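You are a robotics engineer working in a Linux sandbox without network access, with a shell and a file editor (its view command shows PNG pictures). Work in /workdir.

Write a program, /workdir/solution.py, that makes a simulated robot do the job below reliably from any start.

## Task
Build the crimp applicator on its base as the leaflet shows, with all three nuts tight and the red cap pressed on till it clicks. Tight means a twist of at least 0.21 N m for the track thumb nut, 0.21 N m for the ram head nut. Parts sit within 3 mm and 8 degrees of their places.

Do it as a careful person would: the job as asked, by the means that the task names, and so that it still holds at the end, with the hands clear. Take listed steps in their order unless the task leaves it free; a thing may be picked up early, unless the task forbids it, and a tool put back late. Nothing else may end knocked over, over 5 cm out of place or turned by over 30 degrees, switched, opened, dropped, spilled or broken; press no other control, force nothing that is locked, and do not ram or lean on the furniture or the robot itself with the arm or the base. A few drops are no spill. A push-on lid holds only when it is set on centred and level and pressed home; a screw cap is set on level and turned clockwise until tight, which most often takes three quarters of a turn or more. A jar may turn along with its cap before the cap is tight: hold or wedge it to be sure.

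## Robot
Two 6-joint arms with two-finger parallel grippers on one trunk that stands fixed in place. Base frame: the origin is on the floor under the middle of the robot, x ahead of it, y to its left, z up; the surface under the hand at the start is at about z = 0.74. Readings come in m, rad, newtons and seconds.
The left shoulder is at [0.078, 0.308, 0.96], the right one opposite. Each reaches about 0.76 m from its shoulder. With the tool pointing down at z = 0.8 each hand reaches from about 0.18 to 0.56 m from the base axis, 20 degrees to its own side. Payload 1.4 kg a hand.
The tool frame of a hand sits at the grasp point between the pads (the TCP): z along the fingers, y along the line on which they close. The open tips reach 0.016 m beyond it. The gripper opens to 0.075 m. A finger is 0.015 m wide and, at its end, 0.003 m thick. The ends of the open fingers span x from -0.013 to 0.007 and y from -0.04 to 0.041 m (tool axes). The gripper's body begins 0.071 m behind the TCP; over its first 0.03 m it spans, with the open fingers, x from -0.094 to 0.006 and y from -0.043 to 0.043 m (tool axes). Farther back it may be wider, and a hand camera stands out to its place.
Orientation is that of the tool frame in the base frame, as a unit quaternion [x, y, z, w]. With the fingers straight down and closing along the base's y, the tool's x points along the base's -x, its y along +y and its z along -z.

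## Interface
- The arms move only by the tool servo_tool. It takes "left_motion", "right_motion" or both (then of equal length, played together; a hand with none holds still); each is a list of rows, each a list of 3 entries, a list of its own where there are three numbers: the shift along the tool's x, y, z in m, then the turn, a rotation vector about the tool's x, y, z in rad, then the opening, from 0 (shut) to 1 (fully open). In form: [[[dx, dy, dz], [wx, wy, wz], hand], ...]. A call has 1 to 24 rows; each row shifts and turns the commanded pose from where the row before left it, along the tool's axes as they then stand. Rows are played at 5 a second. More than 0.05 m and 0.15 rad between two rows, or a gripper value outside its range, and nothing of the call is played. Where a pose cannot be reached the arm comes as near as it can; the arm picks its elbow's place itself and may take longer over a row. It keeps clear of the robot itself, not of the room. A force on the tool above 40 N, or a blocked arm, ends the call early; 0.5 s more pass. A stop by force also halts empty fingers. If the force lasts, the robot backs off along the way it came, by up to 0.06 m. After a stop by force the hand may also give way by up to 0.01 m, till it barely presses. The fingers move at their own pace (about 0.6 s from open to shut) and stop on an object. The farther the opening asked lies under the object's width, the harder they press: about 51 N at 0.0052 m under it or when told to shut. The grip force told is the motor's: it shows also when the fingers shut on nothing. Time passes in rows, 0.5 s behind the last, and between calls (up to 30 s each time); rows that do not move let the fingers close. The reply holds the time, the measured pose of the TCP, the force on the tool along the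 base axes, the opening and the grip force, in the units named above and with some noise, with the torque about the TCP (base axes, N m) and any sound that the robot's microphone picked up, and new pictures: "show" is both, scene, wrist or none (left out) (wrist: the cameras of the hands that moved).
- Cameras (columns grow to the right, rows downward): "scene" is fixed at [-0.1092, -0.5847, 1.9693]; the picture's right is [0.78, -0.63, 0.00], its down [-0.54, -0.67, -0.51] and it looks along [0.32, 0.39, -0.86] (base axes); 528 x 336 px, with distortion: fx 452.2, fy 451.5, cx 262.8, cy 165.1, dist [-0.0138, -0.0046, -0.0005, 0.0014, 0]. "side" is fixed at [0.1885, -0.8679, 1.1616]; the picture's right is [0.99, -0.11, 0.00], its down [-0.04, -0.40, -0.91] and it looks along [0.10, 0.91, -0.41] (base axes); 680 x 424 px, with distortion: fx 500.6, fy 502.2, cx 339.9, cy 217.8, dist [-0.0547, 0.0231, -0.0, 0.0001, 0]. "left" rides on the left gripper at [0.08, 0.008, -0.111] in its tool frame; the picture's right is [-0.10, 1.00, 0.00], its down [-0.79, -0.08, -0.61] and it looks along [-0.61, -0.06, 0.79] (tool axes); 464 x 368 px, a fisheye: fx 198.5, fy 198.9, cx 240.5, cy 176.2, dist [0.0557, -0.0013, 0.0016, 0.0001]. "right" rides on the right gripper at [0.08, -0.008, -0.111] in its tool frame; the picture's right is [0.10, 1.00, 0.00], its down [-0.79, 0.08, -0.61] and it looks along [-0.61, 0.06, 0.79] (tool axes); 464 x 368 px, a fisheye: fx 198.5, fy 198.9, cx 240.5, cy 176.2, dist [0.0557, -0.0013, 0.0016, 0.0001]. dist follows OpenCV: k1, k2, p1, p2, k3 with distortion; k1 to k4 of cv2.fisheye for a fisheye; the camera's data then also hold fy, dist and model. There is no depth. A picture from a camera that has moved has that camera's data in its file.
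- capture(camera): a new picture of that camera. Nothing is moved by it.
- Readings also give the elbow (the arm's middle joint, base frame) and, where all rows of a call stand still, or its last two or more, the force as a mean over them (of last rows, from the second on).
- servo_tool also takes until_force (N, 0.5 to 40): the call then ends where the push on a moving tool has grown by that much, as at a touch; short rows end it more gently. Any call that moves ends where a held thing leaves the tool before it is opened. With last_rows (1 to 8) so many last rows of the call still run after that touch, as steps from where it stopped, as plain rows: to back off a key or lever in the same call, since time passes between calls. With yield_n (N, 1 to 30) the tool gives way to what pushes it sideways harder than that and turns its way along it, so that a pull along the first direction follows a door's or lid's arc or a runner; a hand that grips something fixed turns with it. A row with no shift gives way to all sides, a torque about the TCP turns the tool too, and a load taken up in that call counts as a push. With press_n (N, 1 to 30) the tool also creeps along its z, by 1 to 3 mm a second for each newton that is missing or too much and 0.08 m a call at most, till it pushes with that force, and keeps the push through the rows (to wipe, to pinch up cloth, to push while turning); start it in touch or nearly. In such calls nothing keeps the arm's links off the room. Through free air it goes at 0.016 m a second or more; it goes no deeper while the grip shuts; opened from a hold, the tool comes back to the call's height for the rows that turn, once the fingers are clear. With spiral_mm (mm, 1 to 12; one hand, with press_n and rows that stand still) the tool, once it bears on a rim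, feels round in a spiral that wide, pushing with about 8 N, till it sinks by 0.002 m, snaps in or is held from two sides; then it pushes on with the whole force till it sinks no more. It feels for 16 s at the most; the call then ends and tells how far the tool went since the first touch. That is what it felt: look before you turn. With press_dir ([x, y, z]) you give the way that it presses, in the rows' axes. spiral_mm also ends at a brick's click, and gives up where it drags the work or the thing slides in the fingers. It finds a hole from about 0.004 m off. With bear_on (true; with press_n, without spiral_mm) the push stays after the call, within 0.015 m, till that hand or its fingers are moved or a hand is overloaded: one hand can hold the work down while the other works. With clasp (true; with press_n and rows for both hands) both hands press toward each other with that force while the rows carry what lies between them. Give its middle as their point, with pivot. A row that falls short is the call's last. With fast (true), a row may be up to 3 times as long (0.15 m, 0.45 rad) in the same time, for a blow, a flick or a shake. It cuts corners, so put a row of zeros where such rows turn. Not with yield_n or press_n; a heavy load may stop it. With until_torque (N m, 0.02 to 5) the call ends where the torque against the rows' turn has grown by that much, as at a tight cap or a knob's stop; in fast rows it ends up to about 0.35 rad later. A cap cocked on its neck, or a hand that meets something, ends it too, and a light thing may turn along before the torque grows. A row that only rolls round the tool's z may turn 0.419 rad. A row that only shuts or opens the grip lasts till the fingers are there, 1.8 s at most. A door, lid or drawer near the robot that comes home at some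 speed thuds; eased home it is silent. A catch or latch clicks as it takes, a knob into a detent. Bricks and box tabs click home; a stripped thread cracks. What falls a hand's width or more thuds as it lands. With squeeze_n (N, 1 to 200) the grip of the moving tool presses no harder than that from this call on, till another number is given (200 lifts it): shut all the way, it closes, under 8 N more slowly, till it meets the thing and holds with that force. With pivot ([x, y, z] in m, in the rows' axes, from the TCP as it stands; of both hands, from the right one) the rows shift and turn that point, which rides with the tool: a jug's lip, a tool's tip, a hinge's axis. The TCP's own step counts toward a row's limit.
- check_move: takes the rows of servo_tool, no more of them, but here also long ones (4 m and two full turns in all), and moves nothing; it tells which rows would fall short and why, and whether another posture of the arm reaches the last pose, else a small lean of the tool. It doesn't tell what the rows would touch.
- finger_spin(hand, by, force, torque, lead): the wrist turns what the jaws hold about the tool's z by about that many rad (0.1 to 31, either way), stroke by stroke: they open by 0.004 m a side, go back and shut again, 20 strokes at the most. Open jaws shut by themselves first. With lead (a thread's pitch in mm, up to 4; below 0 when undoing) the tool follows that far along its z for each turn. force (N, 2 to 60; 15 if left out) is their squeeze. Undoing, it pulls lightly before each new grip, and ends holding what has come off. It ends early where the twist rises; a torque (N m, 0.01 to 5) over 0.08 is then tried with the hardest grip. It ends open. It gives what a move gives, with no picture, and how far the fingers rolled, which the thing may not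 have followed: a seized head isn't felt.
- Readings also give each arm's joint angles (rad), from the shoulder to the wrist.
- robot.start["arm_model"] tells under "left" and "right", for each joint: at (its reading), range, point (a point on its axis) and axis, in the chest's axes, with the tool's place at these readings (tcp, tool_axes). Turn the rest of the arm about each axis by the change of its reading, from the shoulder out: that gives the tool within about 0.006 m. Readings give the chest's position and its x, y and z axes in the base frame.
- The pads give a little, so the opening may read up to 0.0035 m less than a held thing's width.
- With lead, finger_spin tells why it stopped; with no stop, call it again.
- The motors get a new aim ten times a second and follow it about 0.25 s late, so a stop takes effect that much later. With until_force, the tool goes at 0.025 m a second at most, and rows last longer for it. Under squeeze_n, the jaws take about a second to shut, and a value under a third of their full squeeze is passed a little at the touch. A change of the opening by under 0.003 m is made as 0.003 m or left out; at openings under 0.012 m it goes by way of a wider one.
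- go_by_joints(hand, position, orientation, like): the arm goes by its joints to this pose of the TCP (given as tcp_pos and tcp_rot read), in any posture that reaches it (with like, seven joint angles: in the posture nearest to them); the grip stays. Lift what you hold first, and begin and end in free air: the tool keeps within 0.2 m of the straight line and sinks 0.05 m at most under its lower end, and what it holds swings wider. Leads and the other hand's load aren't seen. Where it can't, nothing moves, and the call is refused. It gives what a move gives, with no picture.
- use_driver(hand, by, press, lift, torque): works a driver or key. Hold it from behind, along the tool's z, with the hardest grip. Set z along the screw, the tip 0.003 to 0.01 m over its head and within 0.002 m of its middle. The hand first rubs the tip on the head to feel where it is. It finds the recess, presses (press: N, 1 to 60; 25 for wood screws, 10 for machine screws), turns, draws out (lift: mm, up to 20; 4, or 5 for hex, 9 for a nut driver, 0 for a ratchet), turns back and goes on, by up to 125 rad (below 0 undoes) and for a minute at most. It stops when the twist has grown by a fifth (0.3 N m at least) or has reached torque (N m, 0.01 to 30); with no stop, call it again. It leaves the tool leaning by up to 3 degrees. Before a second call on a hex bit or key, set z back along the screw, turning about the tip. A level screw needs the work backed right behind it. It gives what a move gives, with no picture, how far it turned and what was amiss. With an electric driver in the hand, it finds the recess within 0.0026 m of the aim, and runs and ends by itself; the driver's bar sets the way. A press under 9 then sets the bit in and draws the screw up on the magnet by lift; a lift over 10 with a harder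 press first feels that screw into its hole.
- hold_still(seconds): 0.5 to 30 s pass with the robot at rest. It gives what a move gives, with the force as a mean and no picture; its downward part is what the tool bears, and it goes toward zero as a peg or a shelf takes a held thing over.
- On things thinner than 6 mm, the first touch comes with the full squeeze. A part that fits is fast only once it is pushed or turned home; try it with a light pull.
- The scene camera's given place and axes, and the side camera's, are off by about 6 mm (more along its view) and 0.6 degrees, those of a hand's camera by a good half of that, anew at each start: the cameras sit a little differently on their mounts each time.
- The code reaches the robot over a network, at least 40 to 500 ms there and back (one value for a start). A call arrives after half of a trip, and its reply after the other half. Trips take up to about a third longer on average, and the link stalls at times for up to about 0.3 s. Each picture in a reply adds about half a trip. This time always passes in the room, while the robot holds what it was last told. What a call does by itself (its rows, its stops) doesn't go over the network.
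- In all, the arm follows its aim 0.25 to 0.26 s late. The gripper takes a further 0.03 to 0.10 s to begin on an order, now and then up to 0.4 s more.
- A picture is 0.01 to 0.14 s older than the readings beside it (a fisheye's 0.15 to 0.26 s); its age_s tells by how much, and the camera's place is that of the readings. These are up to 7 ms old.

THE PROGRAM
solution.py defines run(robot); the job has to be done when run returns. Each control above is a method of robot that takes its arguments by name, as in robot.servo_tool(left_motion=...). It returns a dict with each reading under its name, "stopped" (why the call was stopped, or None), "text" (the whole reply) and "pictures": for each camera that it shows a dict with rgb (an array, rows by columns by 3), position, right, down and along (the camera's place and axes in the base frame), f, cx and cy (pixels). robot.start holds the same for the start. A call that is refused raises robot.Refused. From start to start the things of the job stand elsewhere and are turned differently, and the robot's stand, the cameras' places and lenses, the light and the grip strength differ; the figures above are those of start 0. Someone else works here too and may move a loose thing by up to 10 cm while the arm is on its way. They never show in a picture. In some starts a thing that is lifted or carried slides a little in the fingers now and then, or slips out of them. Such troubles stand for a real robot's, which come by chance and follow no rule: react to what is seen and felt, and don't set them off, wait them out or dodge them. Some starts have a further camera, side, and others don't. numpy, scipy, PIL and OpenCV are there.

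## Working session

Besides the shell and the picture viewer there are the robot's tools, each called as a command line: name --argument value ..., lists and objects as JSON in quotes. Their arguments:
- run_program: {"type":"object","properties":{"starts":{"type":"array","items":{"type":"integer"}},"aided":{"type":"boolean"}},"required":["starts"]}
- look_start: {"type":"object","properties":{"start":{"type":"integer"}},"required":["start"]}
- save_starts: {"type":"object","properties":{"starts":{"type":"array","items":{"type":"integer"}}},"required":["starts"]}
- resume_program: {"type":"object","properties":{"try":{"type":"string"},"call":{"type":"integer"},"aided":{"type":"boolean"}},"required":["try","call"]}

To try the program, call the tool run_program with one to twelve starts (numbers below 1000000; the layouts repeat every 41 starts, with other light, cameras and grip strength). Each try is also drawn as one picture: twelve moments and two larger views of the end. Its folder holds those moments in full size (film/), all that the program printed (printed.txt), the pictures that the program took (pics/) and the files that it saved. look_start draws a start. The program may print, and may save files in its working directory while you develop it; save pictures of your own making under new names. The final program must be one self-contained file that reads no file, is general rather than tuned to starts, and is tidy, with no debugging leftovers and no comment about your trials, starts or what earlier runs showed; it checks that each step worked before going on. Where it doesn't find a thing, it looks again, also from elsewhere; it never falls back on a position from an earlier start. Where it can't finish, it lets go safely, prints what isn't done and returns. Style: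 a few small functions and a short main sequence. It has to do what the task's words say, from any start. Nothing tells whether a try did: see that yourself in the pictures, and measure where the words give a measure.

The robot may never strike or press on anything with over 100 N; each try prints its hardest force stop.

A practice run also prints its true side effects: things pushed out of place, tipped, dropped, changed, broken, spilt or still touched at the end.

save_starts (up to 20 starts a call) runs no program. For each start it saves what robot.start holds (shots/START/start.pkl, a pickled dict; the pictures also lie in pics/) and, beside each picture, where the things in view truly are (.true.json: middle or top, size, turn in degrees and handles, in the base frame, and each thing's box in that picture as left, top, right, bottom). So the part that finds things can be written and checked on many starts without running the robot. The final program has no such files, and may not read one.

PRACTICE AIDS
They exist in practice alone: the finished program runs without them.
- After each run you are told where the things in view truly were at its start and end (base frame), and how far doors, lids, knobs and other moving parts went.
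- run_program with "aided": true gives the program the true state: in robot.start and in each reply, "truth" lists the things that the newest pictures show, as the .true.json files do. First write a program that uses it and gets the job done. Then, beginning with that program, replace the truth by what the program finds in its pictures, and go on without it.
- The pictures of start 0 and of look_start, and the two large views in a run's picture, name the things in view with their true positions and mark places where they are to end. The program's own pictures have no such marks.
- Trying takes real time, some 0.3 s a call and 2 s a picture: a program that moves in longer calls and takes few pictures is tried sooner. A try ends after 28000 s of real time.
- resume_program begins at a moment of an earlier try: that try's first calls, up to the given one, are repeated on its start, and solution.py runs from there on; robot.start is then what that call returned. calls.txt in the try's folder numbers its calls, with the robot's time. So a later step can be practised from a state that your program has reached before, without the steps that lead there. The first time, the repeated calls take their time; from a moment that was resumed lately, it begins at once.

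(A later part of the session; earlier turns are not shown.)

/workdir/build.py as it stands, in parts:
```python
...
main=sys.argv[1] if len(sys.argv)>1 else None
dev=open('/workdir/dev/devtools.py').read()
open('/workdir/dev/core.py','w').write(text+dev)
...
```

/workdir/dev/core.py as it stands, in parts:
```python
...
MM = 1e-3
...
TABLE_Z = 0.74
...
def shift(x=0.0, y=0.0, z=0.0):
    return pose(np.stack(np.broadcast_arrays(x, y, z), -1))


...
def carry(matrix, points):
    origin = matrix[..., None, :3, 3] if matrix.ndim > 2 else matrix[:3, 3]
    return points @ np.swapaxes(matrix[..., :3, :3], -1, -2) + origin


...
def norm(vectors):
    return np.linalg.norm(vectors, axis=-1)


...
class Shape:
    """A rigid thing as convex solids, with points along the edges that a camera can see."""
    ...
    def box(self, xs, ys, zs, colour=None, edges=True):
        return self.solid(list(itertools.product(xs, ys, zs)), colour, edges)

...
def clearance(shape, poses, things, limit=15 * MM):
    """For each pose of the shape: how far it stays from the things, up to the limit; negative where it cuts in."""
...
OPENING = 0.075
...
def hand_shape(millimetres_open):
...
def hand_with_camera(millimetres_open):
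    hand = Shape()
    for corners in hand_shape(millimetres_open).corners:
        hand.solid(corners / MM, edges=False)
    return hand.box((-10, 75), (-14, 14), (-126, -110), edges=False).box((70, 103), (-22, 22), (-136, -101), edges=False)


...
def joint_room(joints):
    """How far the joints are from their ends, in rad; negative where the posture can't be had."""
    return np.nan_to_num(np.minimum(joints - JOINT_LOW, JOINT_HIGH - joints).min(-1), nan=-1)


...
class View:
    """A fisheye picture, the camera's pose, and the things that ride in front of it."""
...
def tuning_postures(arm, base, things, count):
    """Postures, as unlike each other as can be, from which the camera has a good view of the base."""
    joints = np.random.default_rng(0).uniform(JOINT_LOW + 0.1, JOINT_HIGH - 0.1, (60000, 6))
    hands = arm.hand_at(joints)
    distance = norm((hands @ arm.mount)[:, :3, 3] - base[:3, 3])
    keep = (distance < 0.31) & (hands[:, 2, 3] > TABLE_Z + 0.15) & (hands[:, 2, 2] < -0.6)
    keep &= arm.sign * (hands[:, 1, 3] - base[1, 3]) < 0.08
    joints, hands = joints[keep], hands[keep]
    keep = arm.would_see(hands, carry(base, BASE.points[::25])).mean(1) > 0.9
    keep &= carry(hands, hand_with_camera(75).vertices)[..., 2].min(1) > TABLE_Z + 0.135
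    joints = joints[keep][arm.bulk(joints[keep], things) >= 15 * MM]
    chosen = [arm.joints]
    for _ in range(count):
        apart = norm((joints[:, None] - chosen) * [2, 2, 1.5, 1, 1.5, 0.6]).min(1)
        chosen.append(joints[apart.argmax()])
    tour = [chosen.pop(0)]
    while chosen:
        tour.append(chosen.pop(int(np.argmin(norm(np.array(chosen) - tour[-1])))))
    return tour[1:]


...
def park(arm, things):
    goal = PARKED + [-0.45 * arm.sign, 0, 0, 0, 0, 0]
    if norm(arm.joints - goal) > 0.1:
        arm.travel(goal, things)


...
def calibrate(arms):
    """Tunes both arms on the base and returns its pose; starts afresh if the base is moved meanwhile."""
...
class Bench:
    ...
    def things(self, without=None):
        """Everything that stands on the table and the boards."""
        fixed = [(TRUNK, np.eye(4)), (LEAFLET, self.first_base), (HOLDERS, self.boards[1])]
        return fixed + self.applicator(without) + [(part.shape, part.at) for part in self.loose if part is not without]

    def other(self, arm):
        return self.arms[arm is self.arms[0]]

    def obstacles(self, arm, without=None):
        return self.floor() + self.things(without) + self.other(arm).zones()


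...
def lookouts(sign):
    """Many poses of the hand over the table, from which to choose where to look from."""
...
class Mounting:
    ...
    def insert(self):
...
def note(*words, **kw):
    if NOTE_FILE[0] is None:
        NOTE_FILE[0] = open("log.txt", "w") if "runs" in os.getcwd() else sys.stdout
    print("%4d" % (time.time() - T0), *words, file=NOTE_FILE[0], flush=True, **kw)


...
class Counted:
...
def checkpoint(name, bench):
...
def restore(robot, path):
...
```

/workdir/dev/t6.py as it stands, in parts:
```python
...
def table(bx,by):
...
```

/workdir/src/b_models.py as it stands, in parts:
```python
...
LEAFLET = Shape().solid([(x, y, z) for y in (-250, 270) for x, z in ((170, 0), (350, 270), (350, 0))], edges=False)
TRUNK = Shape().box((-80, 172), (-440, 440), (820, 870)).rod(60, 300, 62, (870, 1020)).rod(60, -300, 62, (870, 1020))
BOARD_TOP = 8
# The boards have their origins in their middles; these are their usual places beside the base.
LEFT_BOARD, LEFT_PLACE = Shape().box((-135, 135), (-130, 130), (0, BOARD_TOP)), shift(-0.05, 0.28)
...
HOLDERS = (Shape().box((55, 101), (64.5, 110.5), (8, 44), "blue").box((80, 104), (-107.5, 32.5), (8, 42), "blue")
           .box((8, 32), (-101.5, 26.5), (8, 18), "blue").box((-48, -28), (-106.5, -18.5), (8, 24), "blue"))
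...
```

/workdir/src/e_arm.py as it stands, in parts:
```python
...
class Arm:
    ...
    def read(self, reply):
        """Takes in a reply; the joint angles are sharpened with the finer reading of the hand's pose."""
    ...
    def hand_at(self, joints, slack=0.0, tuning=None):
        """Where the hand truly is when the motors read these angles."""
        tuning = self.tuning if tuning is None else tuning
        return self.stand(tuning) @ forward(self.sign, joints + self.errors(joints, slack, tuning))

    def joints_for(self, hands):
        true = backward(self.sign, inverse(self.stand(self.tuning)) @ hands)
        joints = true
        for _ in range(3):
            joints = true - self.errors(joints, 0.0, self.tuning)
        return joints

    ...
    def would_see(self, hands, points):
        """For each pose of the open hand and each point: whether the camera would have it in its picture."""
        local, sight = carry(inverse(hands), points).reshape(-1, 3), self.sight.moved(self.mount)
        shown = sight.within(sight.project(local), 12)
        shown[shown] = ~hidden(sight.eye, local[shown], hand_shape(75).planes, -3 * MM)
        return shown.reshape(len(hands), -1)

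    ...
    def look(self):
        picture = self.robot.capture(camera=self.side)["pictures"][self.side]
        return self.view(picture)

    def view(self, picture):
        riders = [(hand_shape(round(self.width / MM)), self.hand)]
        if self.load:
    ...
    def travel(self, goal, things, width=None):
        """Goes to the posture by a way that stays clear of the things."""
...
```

```bash
cd /workdir; cat runs/032_start37/log.txt
```

```text
  53 plan ram 1.0 [('right', 0, 2, -15.0, [0.51, -0.05, 0.78], [0.0, 0.0, 1.0])]
  65   fit 0.5983854915746702 329 [ 1.36  0.62  2.21 -0.04 -1.45  0.16]
  67   shut [-0.24 -0.61  0.06  0.01 -0.24  0.07] width 27.8 of 28.0
  67   part 0.53 158 [-0.71  0.06  0.01  0.2  -0.03  0.17]
  69   lifted [-0.91  0.94 57.8   0.03  0.3   0.32] [ 0.8  0.1 -5. ]
  70   base 0.54 385 [ 1.65  0.14  2.14 -0.1  -0.13 -0.07]
  70   part 0.54 158 [-0.18  0.08  0.34 -0.09 -0.01  0.08]
  72   peck aim [0. 0. 0.] got [-0.02 -0.02 -0.03] h -14.8 F [ 3.4  1.7 -2. ]
  76   lower [-0.46 -1.   -0.22] h -1.3 F [-1.6 -2.1  0.8] 
  78 CHECKPOINT 13 363
  79 plan wire crimper 3.1 [('right', 1, 0, -15.0, [0.48, -0.04, 0.8], [0.0, 0.0, 1.0])]
  83   fit 0.5869222792623702 147 [ 2.69 -1.93  2.85 -0.92 -0.5  -0.09]
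  84   shut [-2.12 -0.61 -2.18 -0.09  0.58 -0.19] width 25.2 of 26.0
  85   part 0.47 40 [-2.93  0.23 -0.41  0.29  0.27  0.14]
  86   lifted [ 0.21  0.92 58.29  0.04  0.06 -0.  ] [ 0.6  0.4 -1.8]
  88   base 0.47 434 [ 0.52  0.07  1.2   0.08 -0.19 -0.13]
  88   part 0.64 76 [-0.75  0.55 -0.23 -0.49 -0.9   0.31]
  89   peck aim [0. 0. 0.] got [ 0.37 -0.81 -0.02] h -13.2 F [1.1 0.7 0.9]
  93   lower [ 0.65 -0.76 -0.23] h -1.5 F [-2.1  0.   3.4] 
  95 CHECKPOINT 14 382
  95 plan insulation crimper 2.7 [('right', 1, 1, -15.0, [0.45, -0.04, 0.8], [0.0, 0.0, 1.0])]
  99   fit 0.14607076993984305 140 [ 3.9   0.77 -4.85 -1.77 -3.87 -1.62]
 101   shut [-0.28 -1.42  1.19 -0.18 -0.18 -0.2 ] width 25.2 of 26.0
 101   part 0.24 35 [-1.53 -0.03 -0.19  0.12  0.48 -0.18]
 102   lifted [-0.57  0.51 57.96  0.02  0.39  0.04] [ 0.   0.2 -1.6]
 104   base 0.51 482 [ 0.58  0.68  1.06  0.09 -0.22 -0.05]
 104   part 0.52 76 [ 0.03 -0.17 -0.04  0.09  0.23 -0.1 ]
 106   peck aim [0. 0. 0.] got [-2.   -2.2  -0.04] h -8.3 F [ 0.4 -0.4  3.6]
 109   lower [-0.31 -2.01  0.16] h 32.2 F [-1.4 -0.6 17.4] 
 111   lower [ 0.88 -2.43  0.23] h 32.1 F [-2.5 -0.5 20.1] 
 114   lower [ 0.93 -1.8   0.36] h 31.5 F [-3.  -2.1 19.9] 
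 117   lower [ 2.37 -1.93  0.37] h 31.5 F [-5.  -2.1 20.7] 
 120 CHECKPOINT 15 404
 120 plan wire dial 0.8 [('right', 0, 2, -22.5, [0.51, -0.05, 0.84], [0.0, 0.0, 1.0])]
 124   fit 0.5082811960810266 242 [-1.16 -0.4  -0.25  0.98 -0.53  0.21]
 126   shut [ 0.23 -0.03 -0.7   0.29 -0.06 -0.02] width 40.8 of 41.7
 126   part 0.51 95 [-0.08  0.12 -0.65 -0.31 -0.34  0.13]
 127   lifted [-1.11 -0.78 34.25 -0.24  0.21  0.21] [ 0.1  0.6 -0.9]
 129   base 0.5 342 [-0.17  1.44  1.84 -0.07 -0.06  0.17]
 129   part 0.44 95 [ 0.12  0.11 -0.37 -0.07  0.49  0.03]
 131   peck aim [0. 0. 0.] got [ 0.44 -0.25  0.09] h -0.9 F [-1.4 -1.1  4.4]
 133   peck aim [0.34 0.3  0.  ] got [0.23 0.06 0.1 ] h 0.1 F [-1.3 -1.3  4.4]
 134   peck aim [0.18 0.68 0.  ] got [0.31 0.09 0.18] h 0.1 F [ 0.1 -0.6  5.9]
 136   peck aim [-1.04  1.01  0.  ] got [ 1.67  0.86 -0.04] h 0.3 F [1.8 1.2 7.7]
 138   peck aim [-1.34  0.79 -0.  ] got [-3.07 -0.66  0.09] h -12.5 F [4.1 2.3 3.9]
 141   lower [-1.6  -0.96  0.22] h -0.2 F [-3.1 -1.2  4.7] 
 143 CHECKPOINT 16 428
 144 plan insulation dial 3.9 [('right', 0, 0, 15.0, [0.51, -0.05, 0.85], [0.0, 0.0, 1.0])]
 149   fit 0.4241676899573092 190 [-2.02 -1.45 -0.93 -0.04 -0.32 -0.08]
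 150   shut [-0.64 -1.62  0.99  0.04  0.25 -0.35] width 30.4 of 32.8
 151   part 0.35 77 [ 2.25  0.23 -0.51  0.03 -0.53  0.01]
 151   lifted [-0.98 -0.49 34.92 -0.14 -0.12  0.04] [ 0.7  0.5 -1.2]
 154   base 0.37 267 [ 1.72  3.4   1.49  0.93  0.   -0.43]
 154   part 0.46 76 [ 0.38 -0.13 -0.88 -0.14 -0.71 -0.04]
 156   peck aim [0. 0. 0.] got [-0.61 -2.19 -0.12] h -15.8 F [-0.6 -0.1  0.2]
 159   lower [-0.25  0.02 -0.09] h 2.0 F [-1.   0.2  4.6] 
 161 CHECKPOINT 17 447
 162 plan guard 5.3 [('right', 0, 1, 0.0, [0.43, -0.04, 0.76], [0.0, 0.0, 1.0])]
 167   fit 0.5680962079597183 177 [-0.77  0.2   1.92 -0.18  0.17  1.01]
 168   shut [ 1.06 -0.61 -0.04  0.15 -0.14 -0.11] width 4.2 of 5.0
 169   part 0.49 43 [ 0.35  0.08 -0.16  0.18 -0.32 -0.48]
 170   lifted [ 0.4   0.02 41.87 -0.09 -0.24 -0.07] [ 0.2 -0.4 -1. ]
 174   base 0.47 347 [-0.51  1.23 -0.22  0.17  0.11 -0.08]
 174   part 0.47 57 [ 0.23  0.18 -0.1  -0.04  0.1   0.02]
 176   peck aim [0. 0. 0.] got [-1.77 -0.9   0.16] h -12.9 F [ 0.2 -1.2  0.8]
 180   lower [-1.22 -0.78  0.1 ] h -0.7 F [ 0.1 -0.3  4.1] 
 185 CHECKPOINT 18 468
 185 plan head nut 1.9 [('right', 0, 2, 22.5, [0.51, -0.05, 0.86], [0.0, 0.0, 1.0])]
 195   fit 0.23217966258336037 146 [ 9.    6.53 -3.18 -0.23  0.11  0.01]
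 197   shut [-0.08 -1.4   4.28  0.15 -0.14 -0.05] width 26.5 of 27.5
 197   part 0.09 46 [-1.72  0.01 -0.2  -0.01  0.14 -0.01]
 198   lifted [ 2.58 -2.02 34.66 -0.56 -0.7   0.03] [-0.9  0.  -0.7]
 202   base 0.55 246 [2.19 2.31 3.18 0.12 0.03 0.07]
 202   part 0.1 46 [-1.77 -0.04 -0.12 -0.01  0.01 -0.01]
 205   peck aim [0. 0. 0.] got [ 1.19 -2.16 -0.14] h -3.7 F [-3.3 -1.3  4.2]
 208 CHECKPOINT 19 486
```

View /workdir/runs/032_start37/sheet0.png

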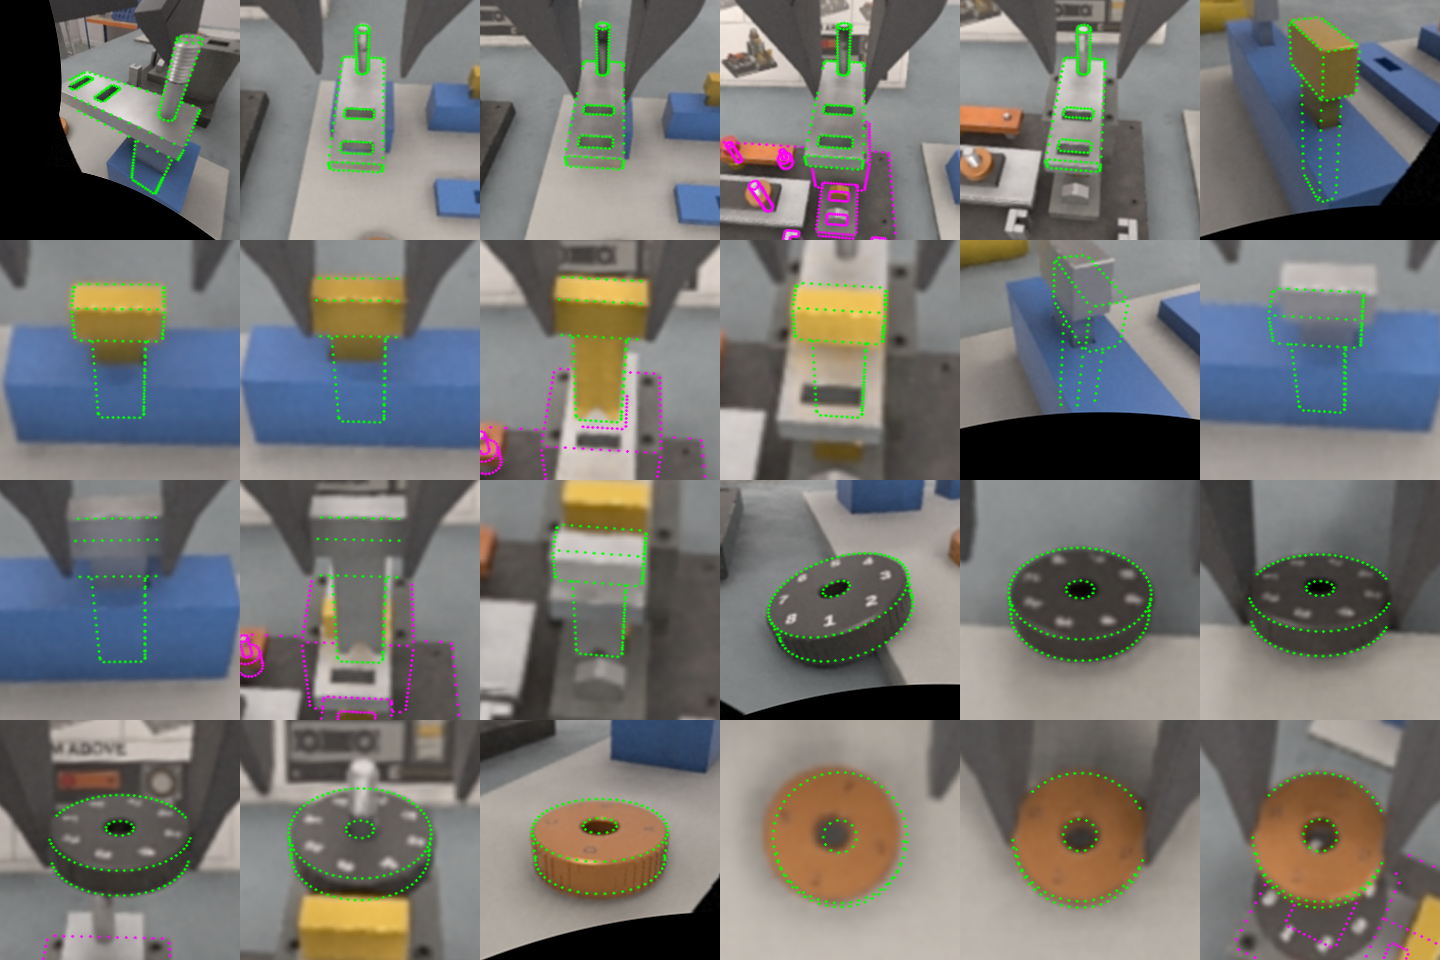

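View /workdir/runs/032_start37/sheet1.png

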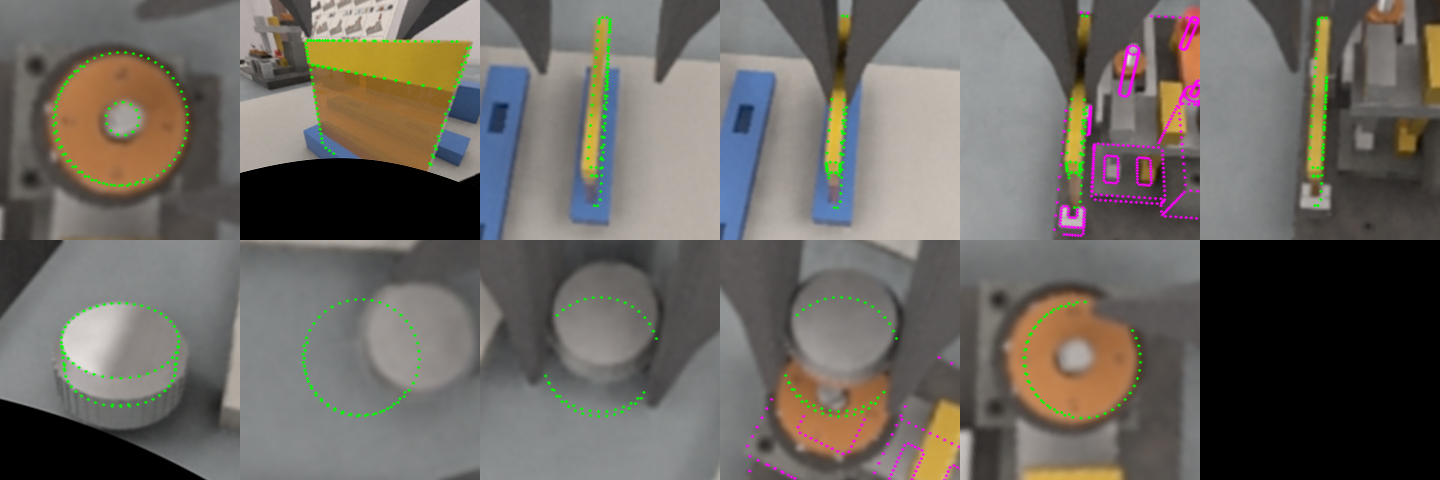

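```bash
cd /workdir; python - <<'E'
import cv2,numpy as np,os
ims=[]
for s in (1,2,9,11,13,17,21,26,30):
    im=cv2.imread(f'shots/{s}/pics/000_scene.png')
    im=cv2.resize(im,(528,336))
    cv2.putText(im,str(s),(5,20),0,0.7,(0,0,255),2)
    ims.append(im)
cv2.imwrite('v/a.png',np.vstack([np.hstack(ims[i:i+3]) for i in (0,3,6)]))
E
```

```text
(no output)
```

View /workdir/v/a.png

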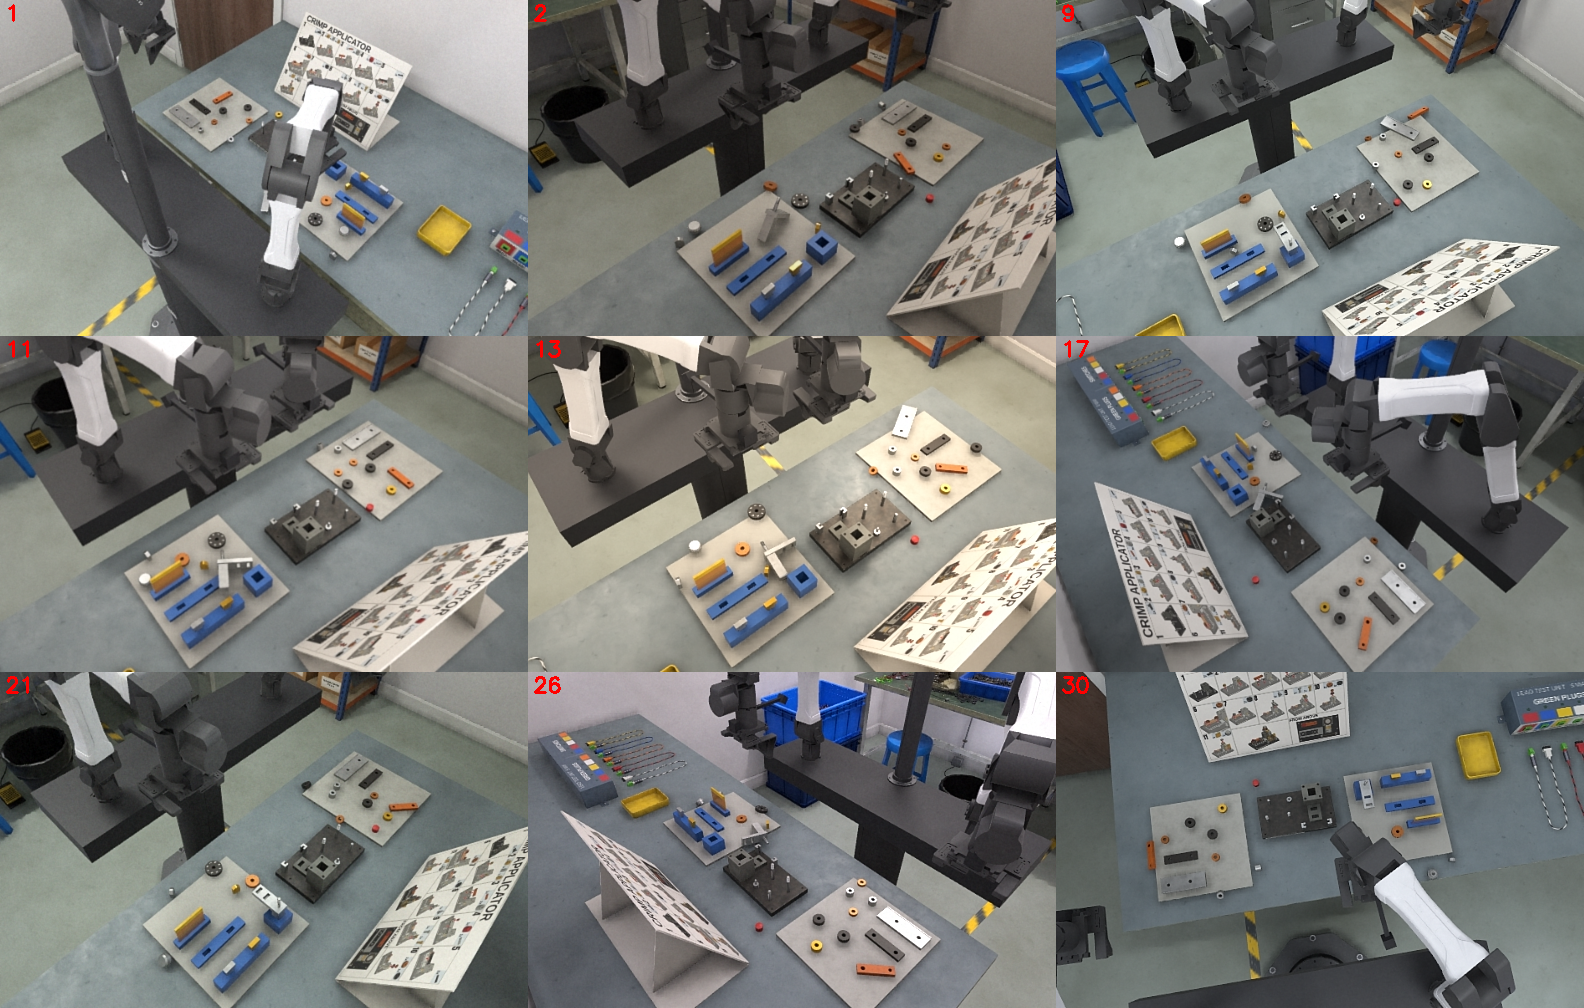

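```bash
cd /workdir; cat >> src/j_looking.py <<'E'


def survey_postures(arm, bench, things, count, seed):
    """Postures high over this arm's half of the table, from which the camera sees all of it several times."""
    xs, ys = np.meshgrid(np.arange(-0.24, 0.16, 0.03), np.arange(-0.03, 0.46, 0.03))
    points = carry(bench.first_base, np.c_[xs.ravel(), -arm.sign * ys.ravel(), np.full(xs.size, 0.012)])
    hands = lookouts(arm.sign)
    cameras = hands @ arm.mount
    keep = (cameras[:, 2, 2] < -0.7) & (cameras[:, 2, 3] < TABLE_Z + 0.27) & (arm.sign * hands[:, 1, 3] < 0.03)
    keep[keep] = carry(hands[keep], hand_with_camera(75).vertices)[..., 2].min(1) > TABLE_Z + 0.135
    hands = np.random.default_rng(seed).permutation(hands[keep])[:500]
    hands = hands[(clearance(hand_with_camera(75), hands, things, 0.02) >= 0.02) & (joint_room(arm.joints_for(hands)) > 0.03)]
    rays = points - (hands @ arm.mount)[:, None, :3, 3]
    shown = np.vstack([arm.would_see(batch, points) for batch in np.array_split(hands, 8)])
    worth, unseen, chosen = shown * np.minimum((0.2 / norm(rays)) ** 3, 0.6), np.ones(len(points)), []
    for _ in range(count):
        chosen.append((worth @ unseen ** 2).argmax())
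        unseen *= 1 - worth[chosen[-1]]
        worth = worth * np.minimum(norm(rays[:, 0] - rays[chosen[-1], 0]) / 0.1, 1)[:, None]
    note("unseen", np.sort(unseen)[[len(unseen) // 2, -20, -1]])
    return shortest_tour(arm.joints, list(arm.joints_for(hands[chosen])))


def look_round(bench, arm, count=7, seed=0):
    """Pictures of this arm's half of the table."""
    park(bench.other(arm), bench.obstacles(bench.other(arm)))
    things, views = bench.obstacles(arm), []
    for joints in survey_postures(arm, bench, things, count, seed):
        arm.travel(joints, things + [(CLUTTER, bench.first_base)] * bool(views), OPENING)
        views.append(arm.look())
    return views
E
python - <<'E'
p='/workdir/src/f_calibrate.py'
s=open(p).read()
s=s.replace('''    tour = [chosen.pop(0)]
    while chosen:
        tour.append(chosen.pop(int(np.argmin(norm(np.array(chosen) - tour[-1])))))
    return tour[1:]
''','''    return shortest_tour(chosen[0], chosen[1:])


def shortest_tour(start, postures):
    tour = [start]
    while postures:
        tour.append(postures.pop(int(np.argmin(norm(np.array(postures) - tour[-1])))))
    return tour[1:]
''')
open(p,'w').write(s)
p='/workdir/src/b_models.py'
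s=open(p).read()
s=s.replace('BOARD_TOP = 8\n','''# The room that loose parts may take up, and the room of what stands beside the work.
CLUTTER = Shape().box((-300, 170), (-520, 520), (0, 112), edges=False)
NEIGHBOURS = Shape().box((-300, 400), (-900, -520), (0, 70), edges=False)
BOARD_TOP = 8
''')
open(p,'w').write(s)
p='/workdir/src/g_bench.py'
s=open(p).read()
s=s.replace('(LEAFLET, self.first_base), (HOLDERS','(LEAFLET, self.first_base), (NEIGHBOURS, self.first_base), (HOLDERS')
open(p,'w').write(s)
p='/workdir/src/e_arm.py'
s=open(p).read()
s=s.replace('''        picture = self.robot.capture(camera=self.side)["pictures"][self.side]
        return self.view(picture)

    def view(self, picture):
''','''        reply = self.robot.capture(camera=self.side)
        picture = reply["pictures"][self.side]
        record(self, reply)
''')
open(p,'w').write(s)
p='/workdir/dev/devtools.py'
s=open(p).read()
s+='''

def record(arm, reply):
    if "runs" in os.getcwd() and hasattr(arm.robot, "calls"):
        picture = dict(reply["pictures"][arm.side])
        picture["rgb"] = cv2.imencode(".png", picture["rgb"])[1]
        with open("views.pkl", "ab") as f:
            pickle.dump(dict(call=arm.robot.calls, side=arm.side, picture=picture, at=arm.hand @ arm.mount, hand=arm.hand, width=arm.width, truth=reply.get("truth"),
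                             load=arm.load and (arm.load.kind.name, arm.load.in_hand)), f)


def recorded(run):
    out = []
    with open(f"/workdir/runs/{run}/views.pkl", "rb") as f:
        while True:
            try:
                d = pickle.load(f)
            except EOFError:
                return out
            d["picture"]["rgb"] = cv2.imdecode(d["picture"]["rgb"], 1)
            out.append(d)


def as_view(d):
    return View(d["picture"], d["at"], [(hand_shape(round(d["width"] / MM)), d["hand"])])
'''
open(p,'w').write(s)
E
cat > dev/x9.py <<'E'


def run(robot):
    robot = Counted(robot)
    arms = [Arm(robot, "left"), Arm(robot, "right")]
    bench = Bench(arms, calibrate(arms))
    checkpoint("start", bench)
    pickle.dump(robot.start["truth"], open("truth.pkl", "wb"))
    for arm in arms:
        look_round(bench, arm)
    checkpoint("surveyed", bench)
E
python build.py dev/x9.py; cat > dev/t10.py <<'E'
import sys; sys.path.insert(0,'/workdir/dev')
from core import *
class R: start={}; Refused=Exception
bench=restore(R,"/workdir/runs/016_start37/cp_start.pkl")
bench.loose=[]
for x in (0.43,0.485,0.585):
  bench.base=bench.first_base=shift(x,0.02,TABLE_Z)
  for arm in bench.arms:
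    t=time.time()
    q=survey_postures(arm,bench,bench.obstacles(arm),7,0)
    c=arm.hand_at(np.array(q))@arm.mount
    print(time.time()-t); print(c[:,:3,3].T)
E
python dev/t10.py; df -h /workdir | tail -1; du -sh runs
```

```text
   4 unseen [0.27 0.49 0.89]
4.019833326339722
[[0.24 0.2  0.22 0.32 0.31 0.4  0.51]
 [0.39 0.22 0.11 0.12 0.   0.18 0.43]
 [1.   1.01 1.   1.   1.01 1.   1.01]]
   8 unseen [0.27 0.48 0.94]
4.0580339431762695
[[ 0.38  0.34  0.25  0.42  0.2   0.35  0.44]
 [-0.28 -0.15  0.01  0.05 -0.2  -0.37 -0.46]
 [ 1.01  1.    1.01  1.    1.    1.01  1.01]]
   8 unseen [0.27 0.61 0.78]
0.03039073944091797
[[ 0.26  0.22  0.32  0.41  0.43  0.44  0.51]
 [ 0.32  0.11  0.12 -0.01  0.28  0.54  0.43]
 [ 1.01  1.    1.    1.    1.01  1.    1.01]]
   8 unseen [0.28 0.54 0.83]
0.04225611686706543
[[ 0.37  0.35  0.47  0.52  0.26  0.34  0.42]
 [-0.26 -0.37 -0.43 -0.26 -0.07 -0.15  0.05]
 [ 1.    1.01  1.01  1.    1.    1.    1.  ]]
   8 unseen [0.31 0.65 0.93]
0.028784751892089844
[[ 0.36  0.4   0.43  0.48  0.41  0.52  0.51]
 [ 0.43  0.18  0.28  0.13 -0.01  0.22  0.43]
 [ 1.01  1.    1.01  1.01  1.    1.01  1.01]]
   8 unseen [0.3  0.63 0.94]
0.042826175689697266
[[ 0.42  0.43  0.51  0.52  0.53  0.41  0.44]
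 [-0.31 -0.43 -0.38 -0.26 -0.1  -0.2   0.01]
 [ 1.    1.    1.01  1.    1.01  1.    1.01]]
/dev/vda        252G  2.3G   79G   3% /
527M	runs
```

```bash
cd /workdir && ls && wc -l src/*.py dev/*.py && cat build.py && cat dev/x9.py && df -h . | tail -1
```

```text
build.py
dev
pics
runs
shots
solution.py
src
start0
up.py
v
   241 src/a_geometry.py
   169 src/b_models.py
    98 src/c_hand.py
   157 src/d_vision.py
   227 src/e_arm.py
   163 src/f_calibrate.py
    48 src/g_bench.py
   173 src/i_planning.py
    78 src/j_looking.py
    64 src/l_handling.py
   105 src/m_mounting.py
    67 src/n_screwing.py
    35 dev/ba0.py
    41 dev/cam0.py
   132 dev/common3.py
    41 dev/common4.py
  1707 dev/core.py
   117 dev/devtools.py
    46 dev/fing.py
    15 dev/kin0.py
    70 dev/lib0.py
    48 dev/parfit.py
    20 dev/pf1.py
    19 dev/pf2.py
    14 dev/pf3.py
    24 dev/pf4.py
    16 dev/pf5.py
    11 dev/pv.py
    15 dev/sh.py
    13 dev/t1.py
    12 dev/t10.py
    13 dev/t2.py
    14 dev/t3.py
    32 dev/t4.py
    15 dev/t5.py
    21 dev/t6.py
    32 dev/t7.py
    13 dev/t8.py
    12 dev/t9.py
   105 dev/trk.py
     6 dev/x1.py
    43 dev/x2.py
   165 dev/x3.py
    36 dev/x4.py
    45 dev/x5.py
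    25 dev/x6.py
    41 dev/x7.py
    16 dev/x8.py
    11 dev/x9.py
  4631 total
import sys,glob
parts=sorted(glob.glob('/workdir/src/[a-y]_*.py'))
text=''.join(open(p).read() for p in parts)
main=sys.argv[1] if len(sys.argv)>1 else None
dev=open('/workdir/dev/devtools.py').read()
open('/workdir/dev/core.py','w').write(text+dev)
if main: open('/workdir/solution.py','w').write(text+dev+open(main).read())


def run(robot):
    robot = Counted(robot)
    arms = [Arm(robot, "left"), Arm(robot, "right")]
    bench = Bench(arms, calibrate(arms))
    checkpoint("start", bench)
    pickle.dump(robot.start["truth"], open("truth.pkl", "wb"))
    for arm in arms:
        look_round(bench, arm)
    checkpoint("surveyed", bench)
/dev/vda        252G  2.3G   79G   3% /
```

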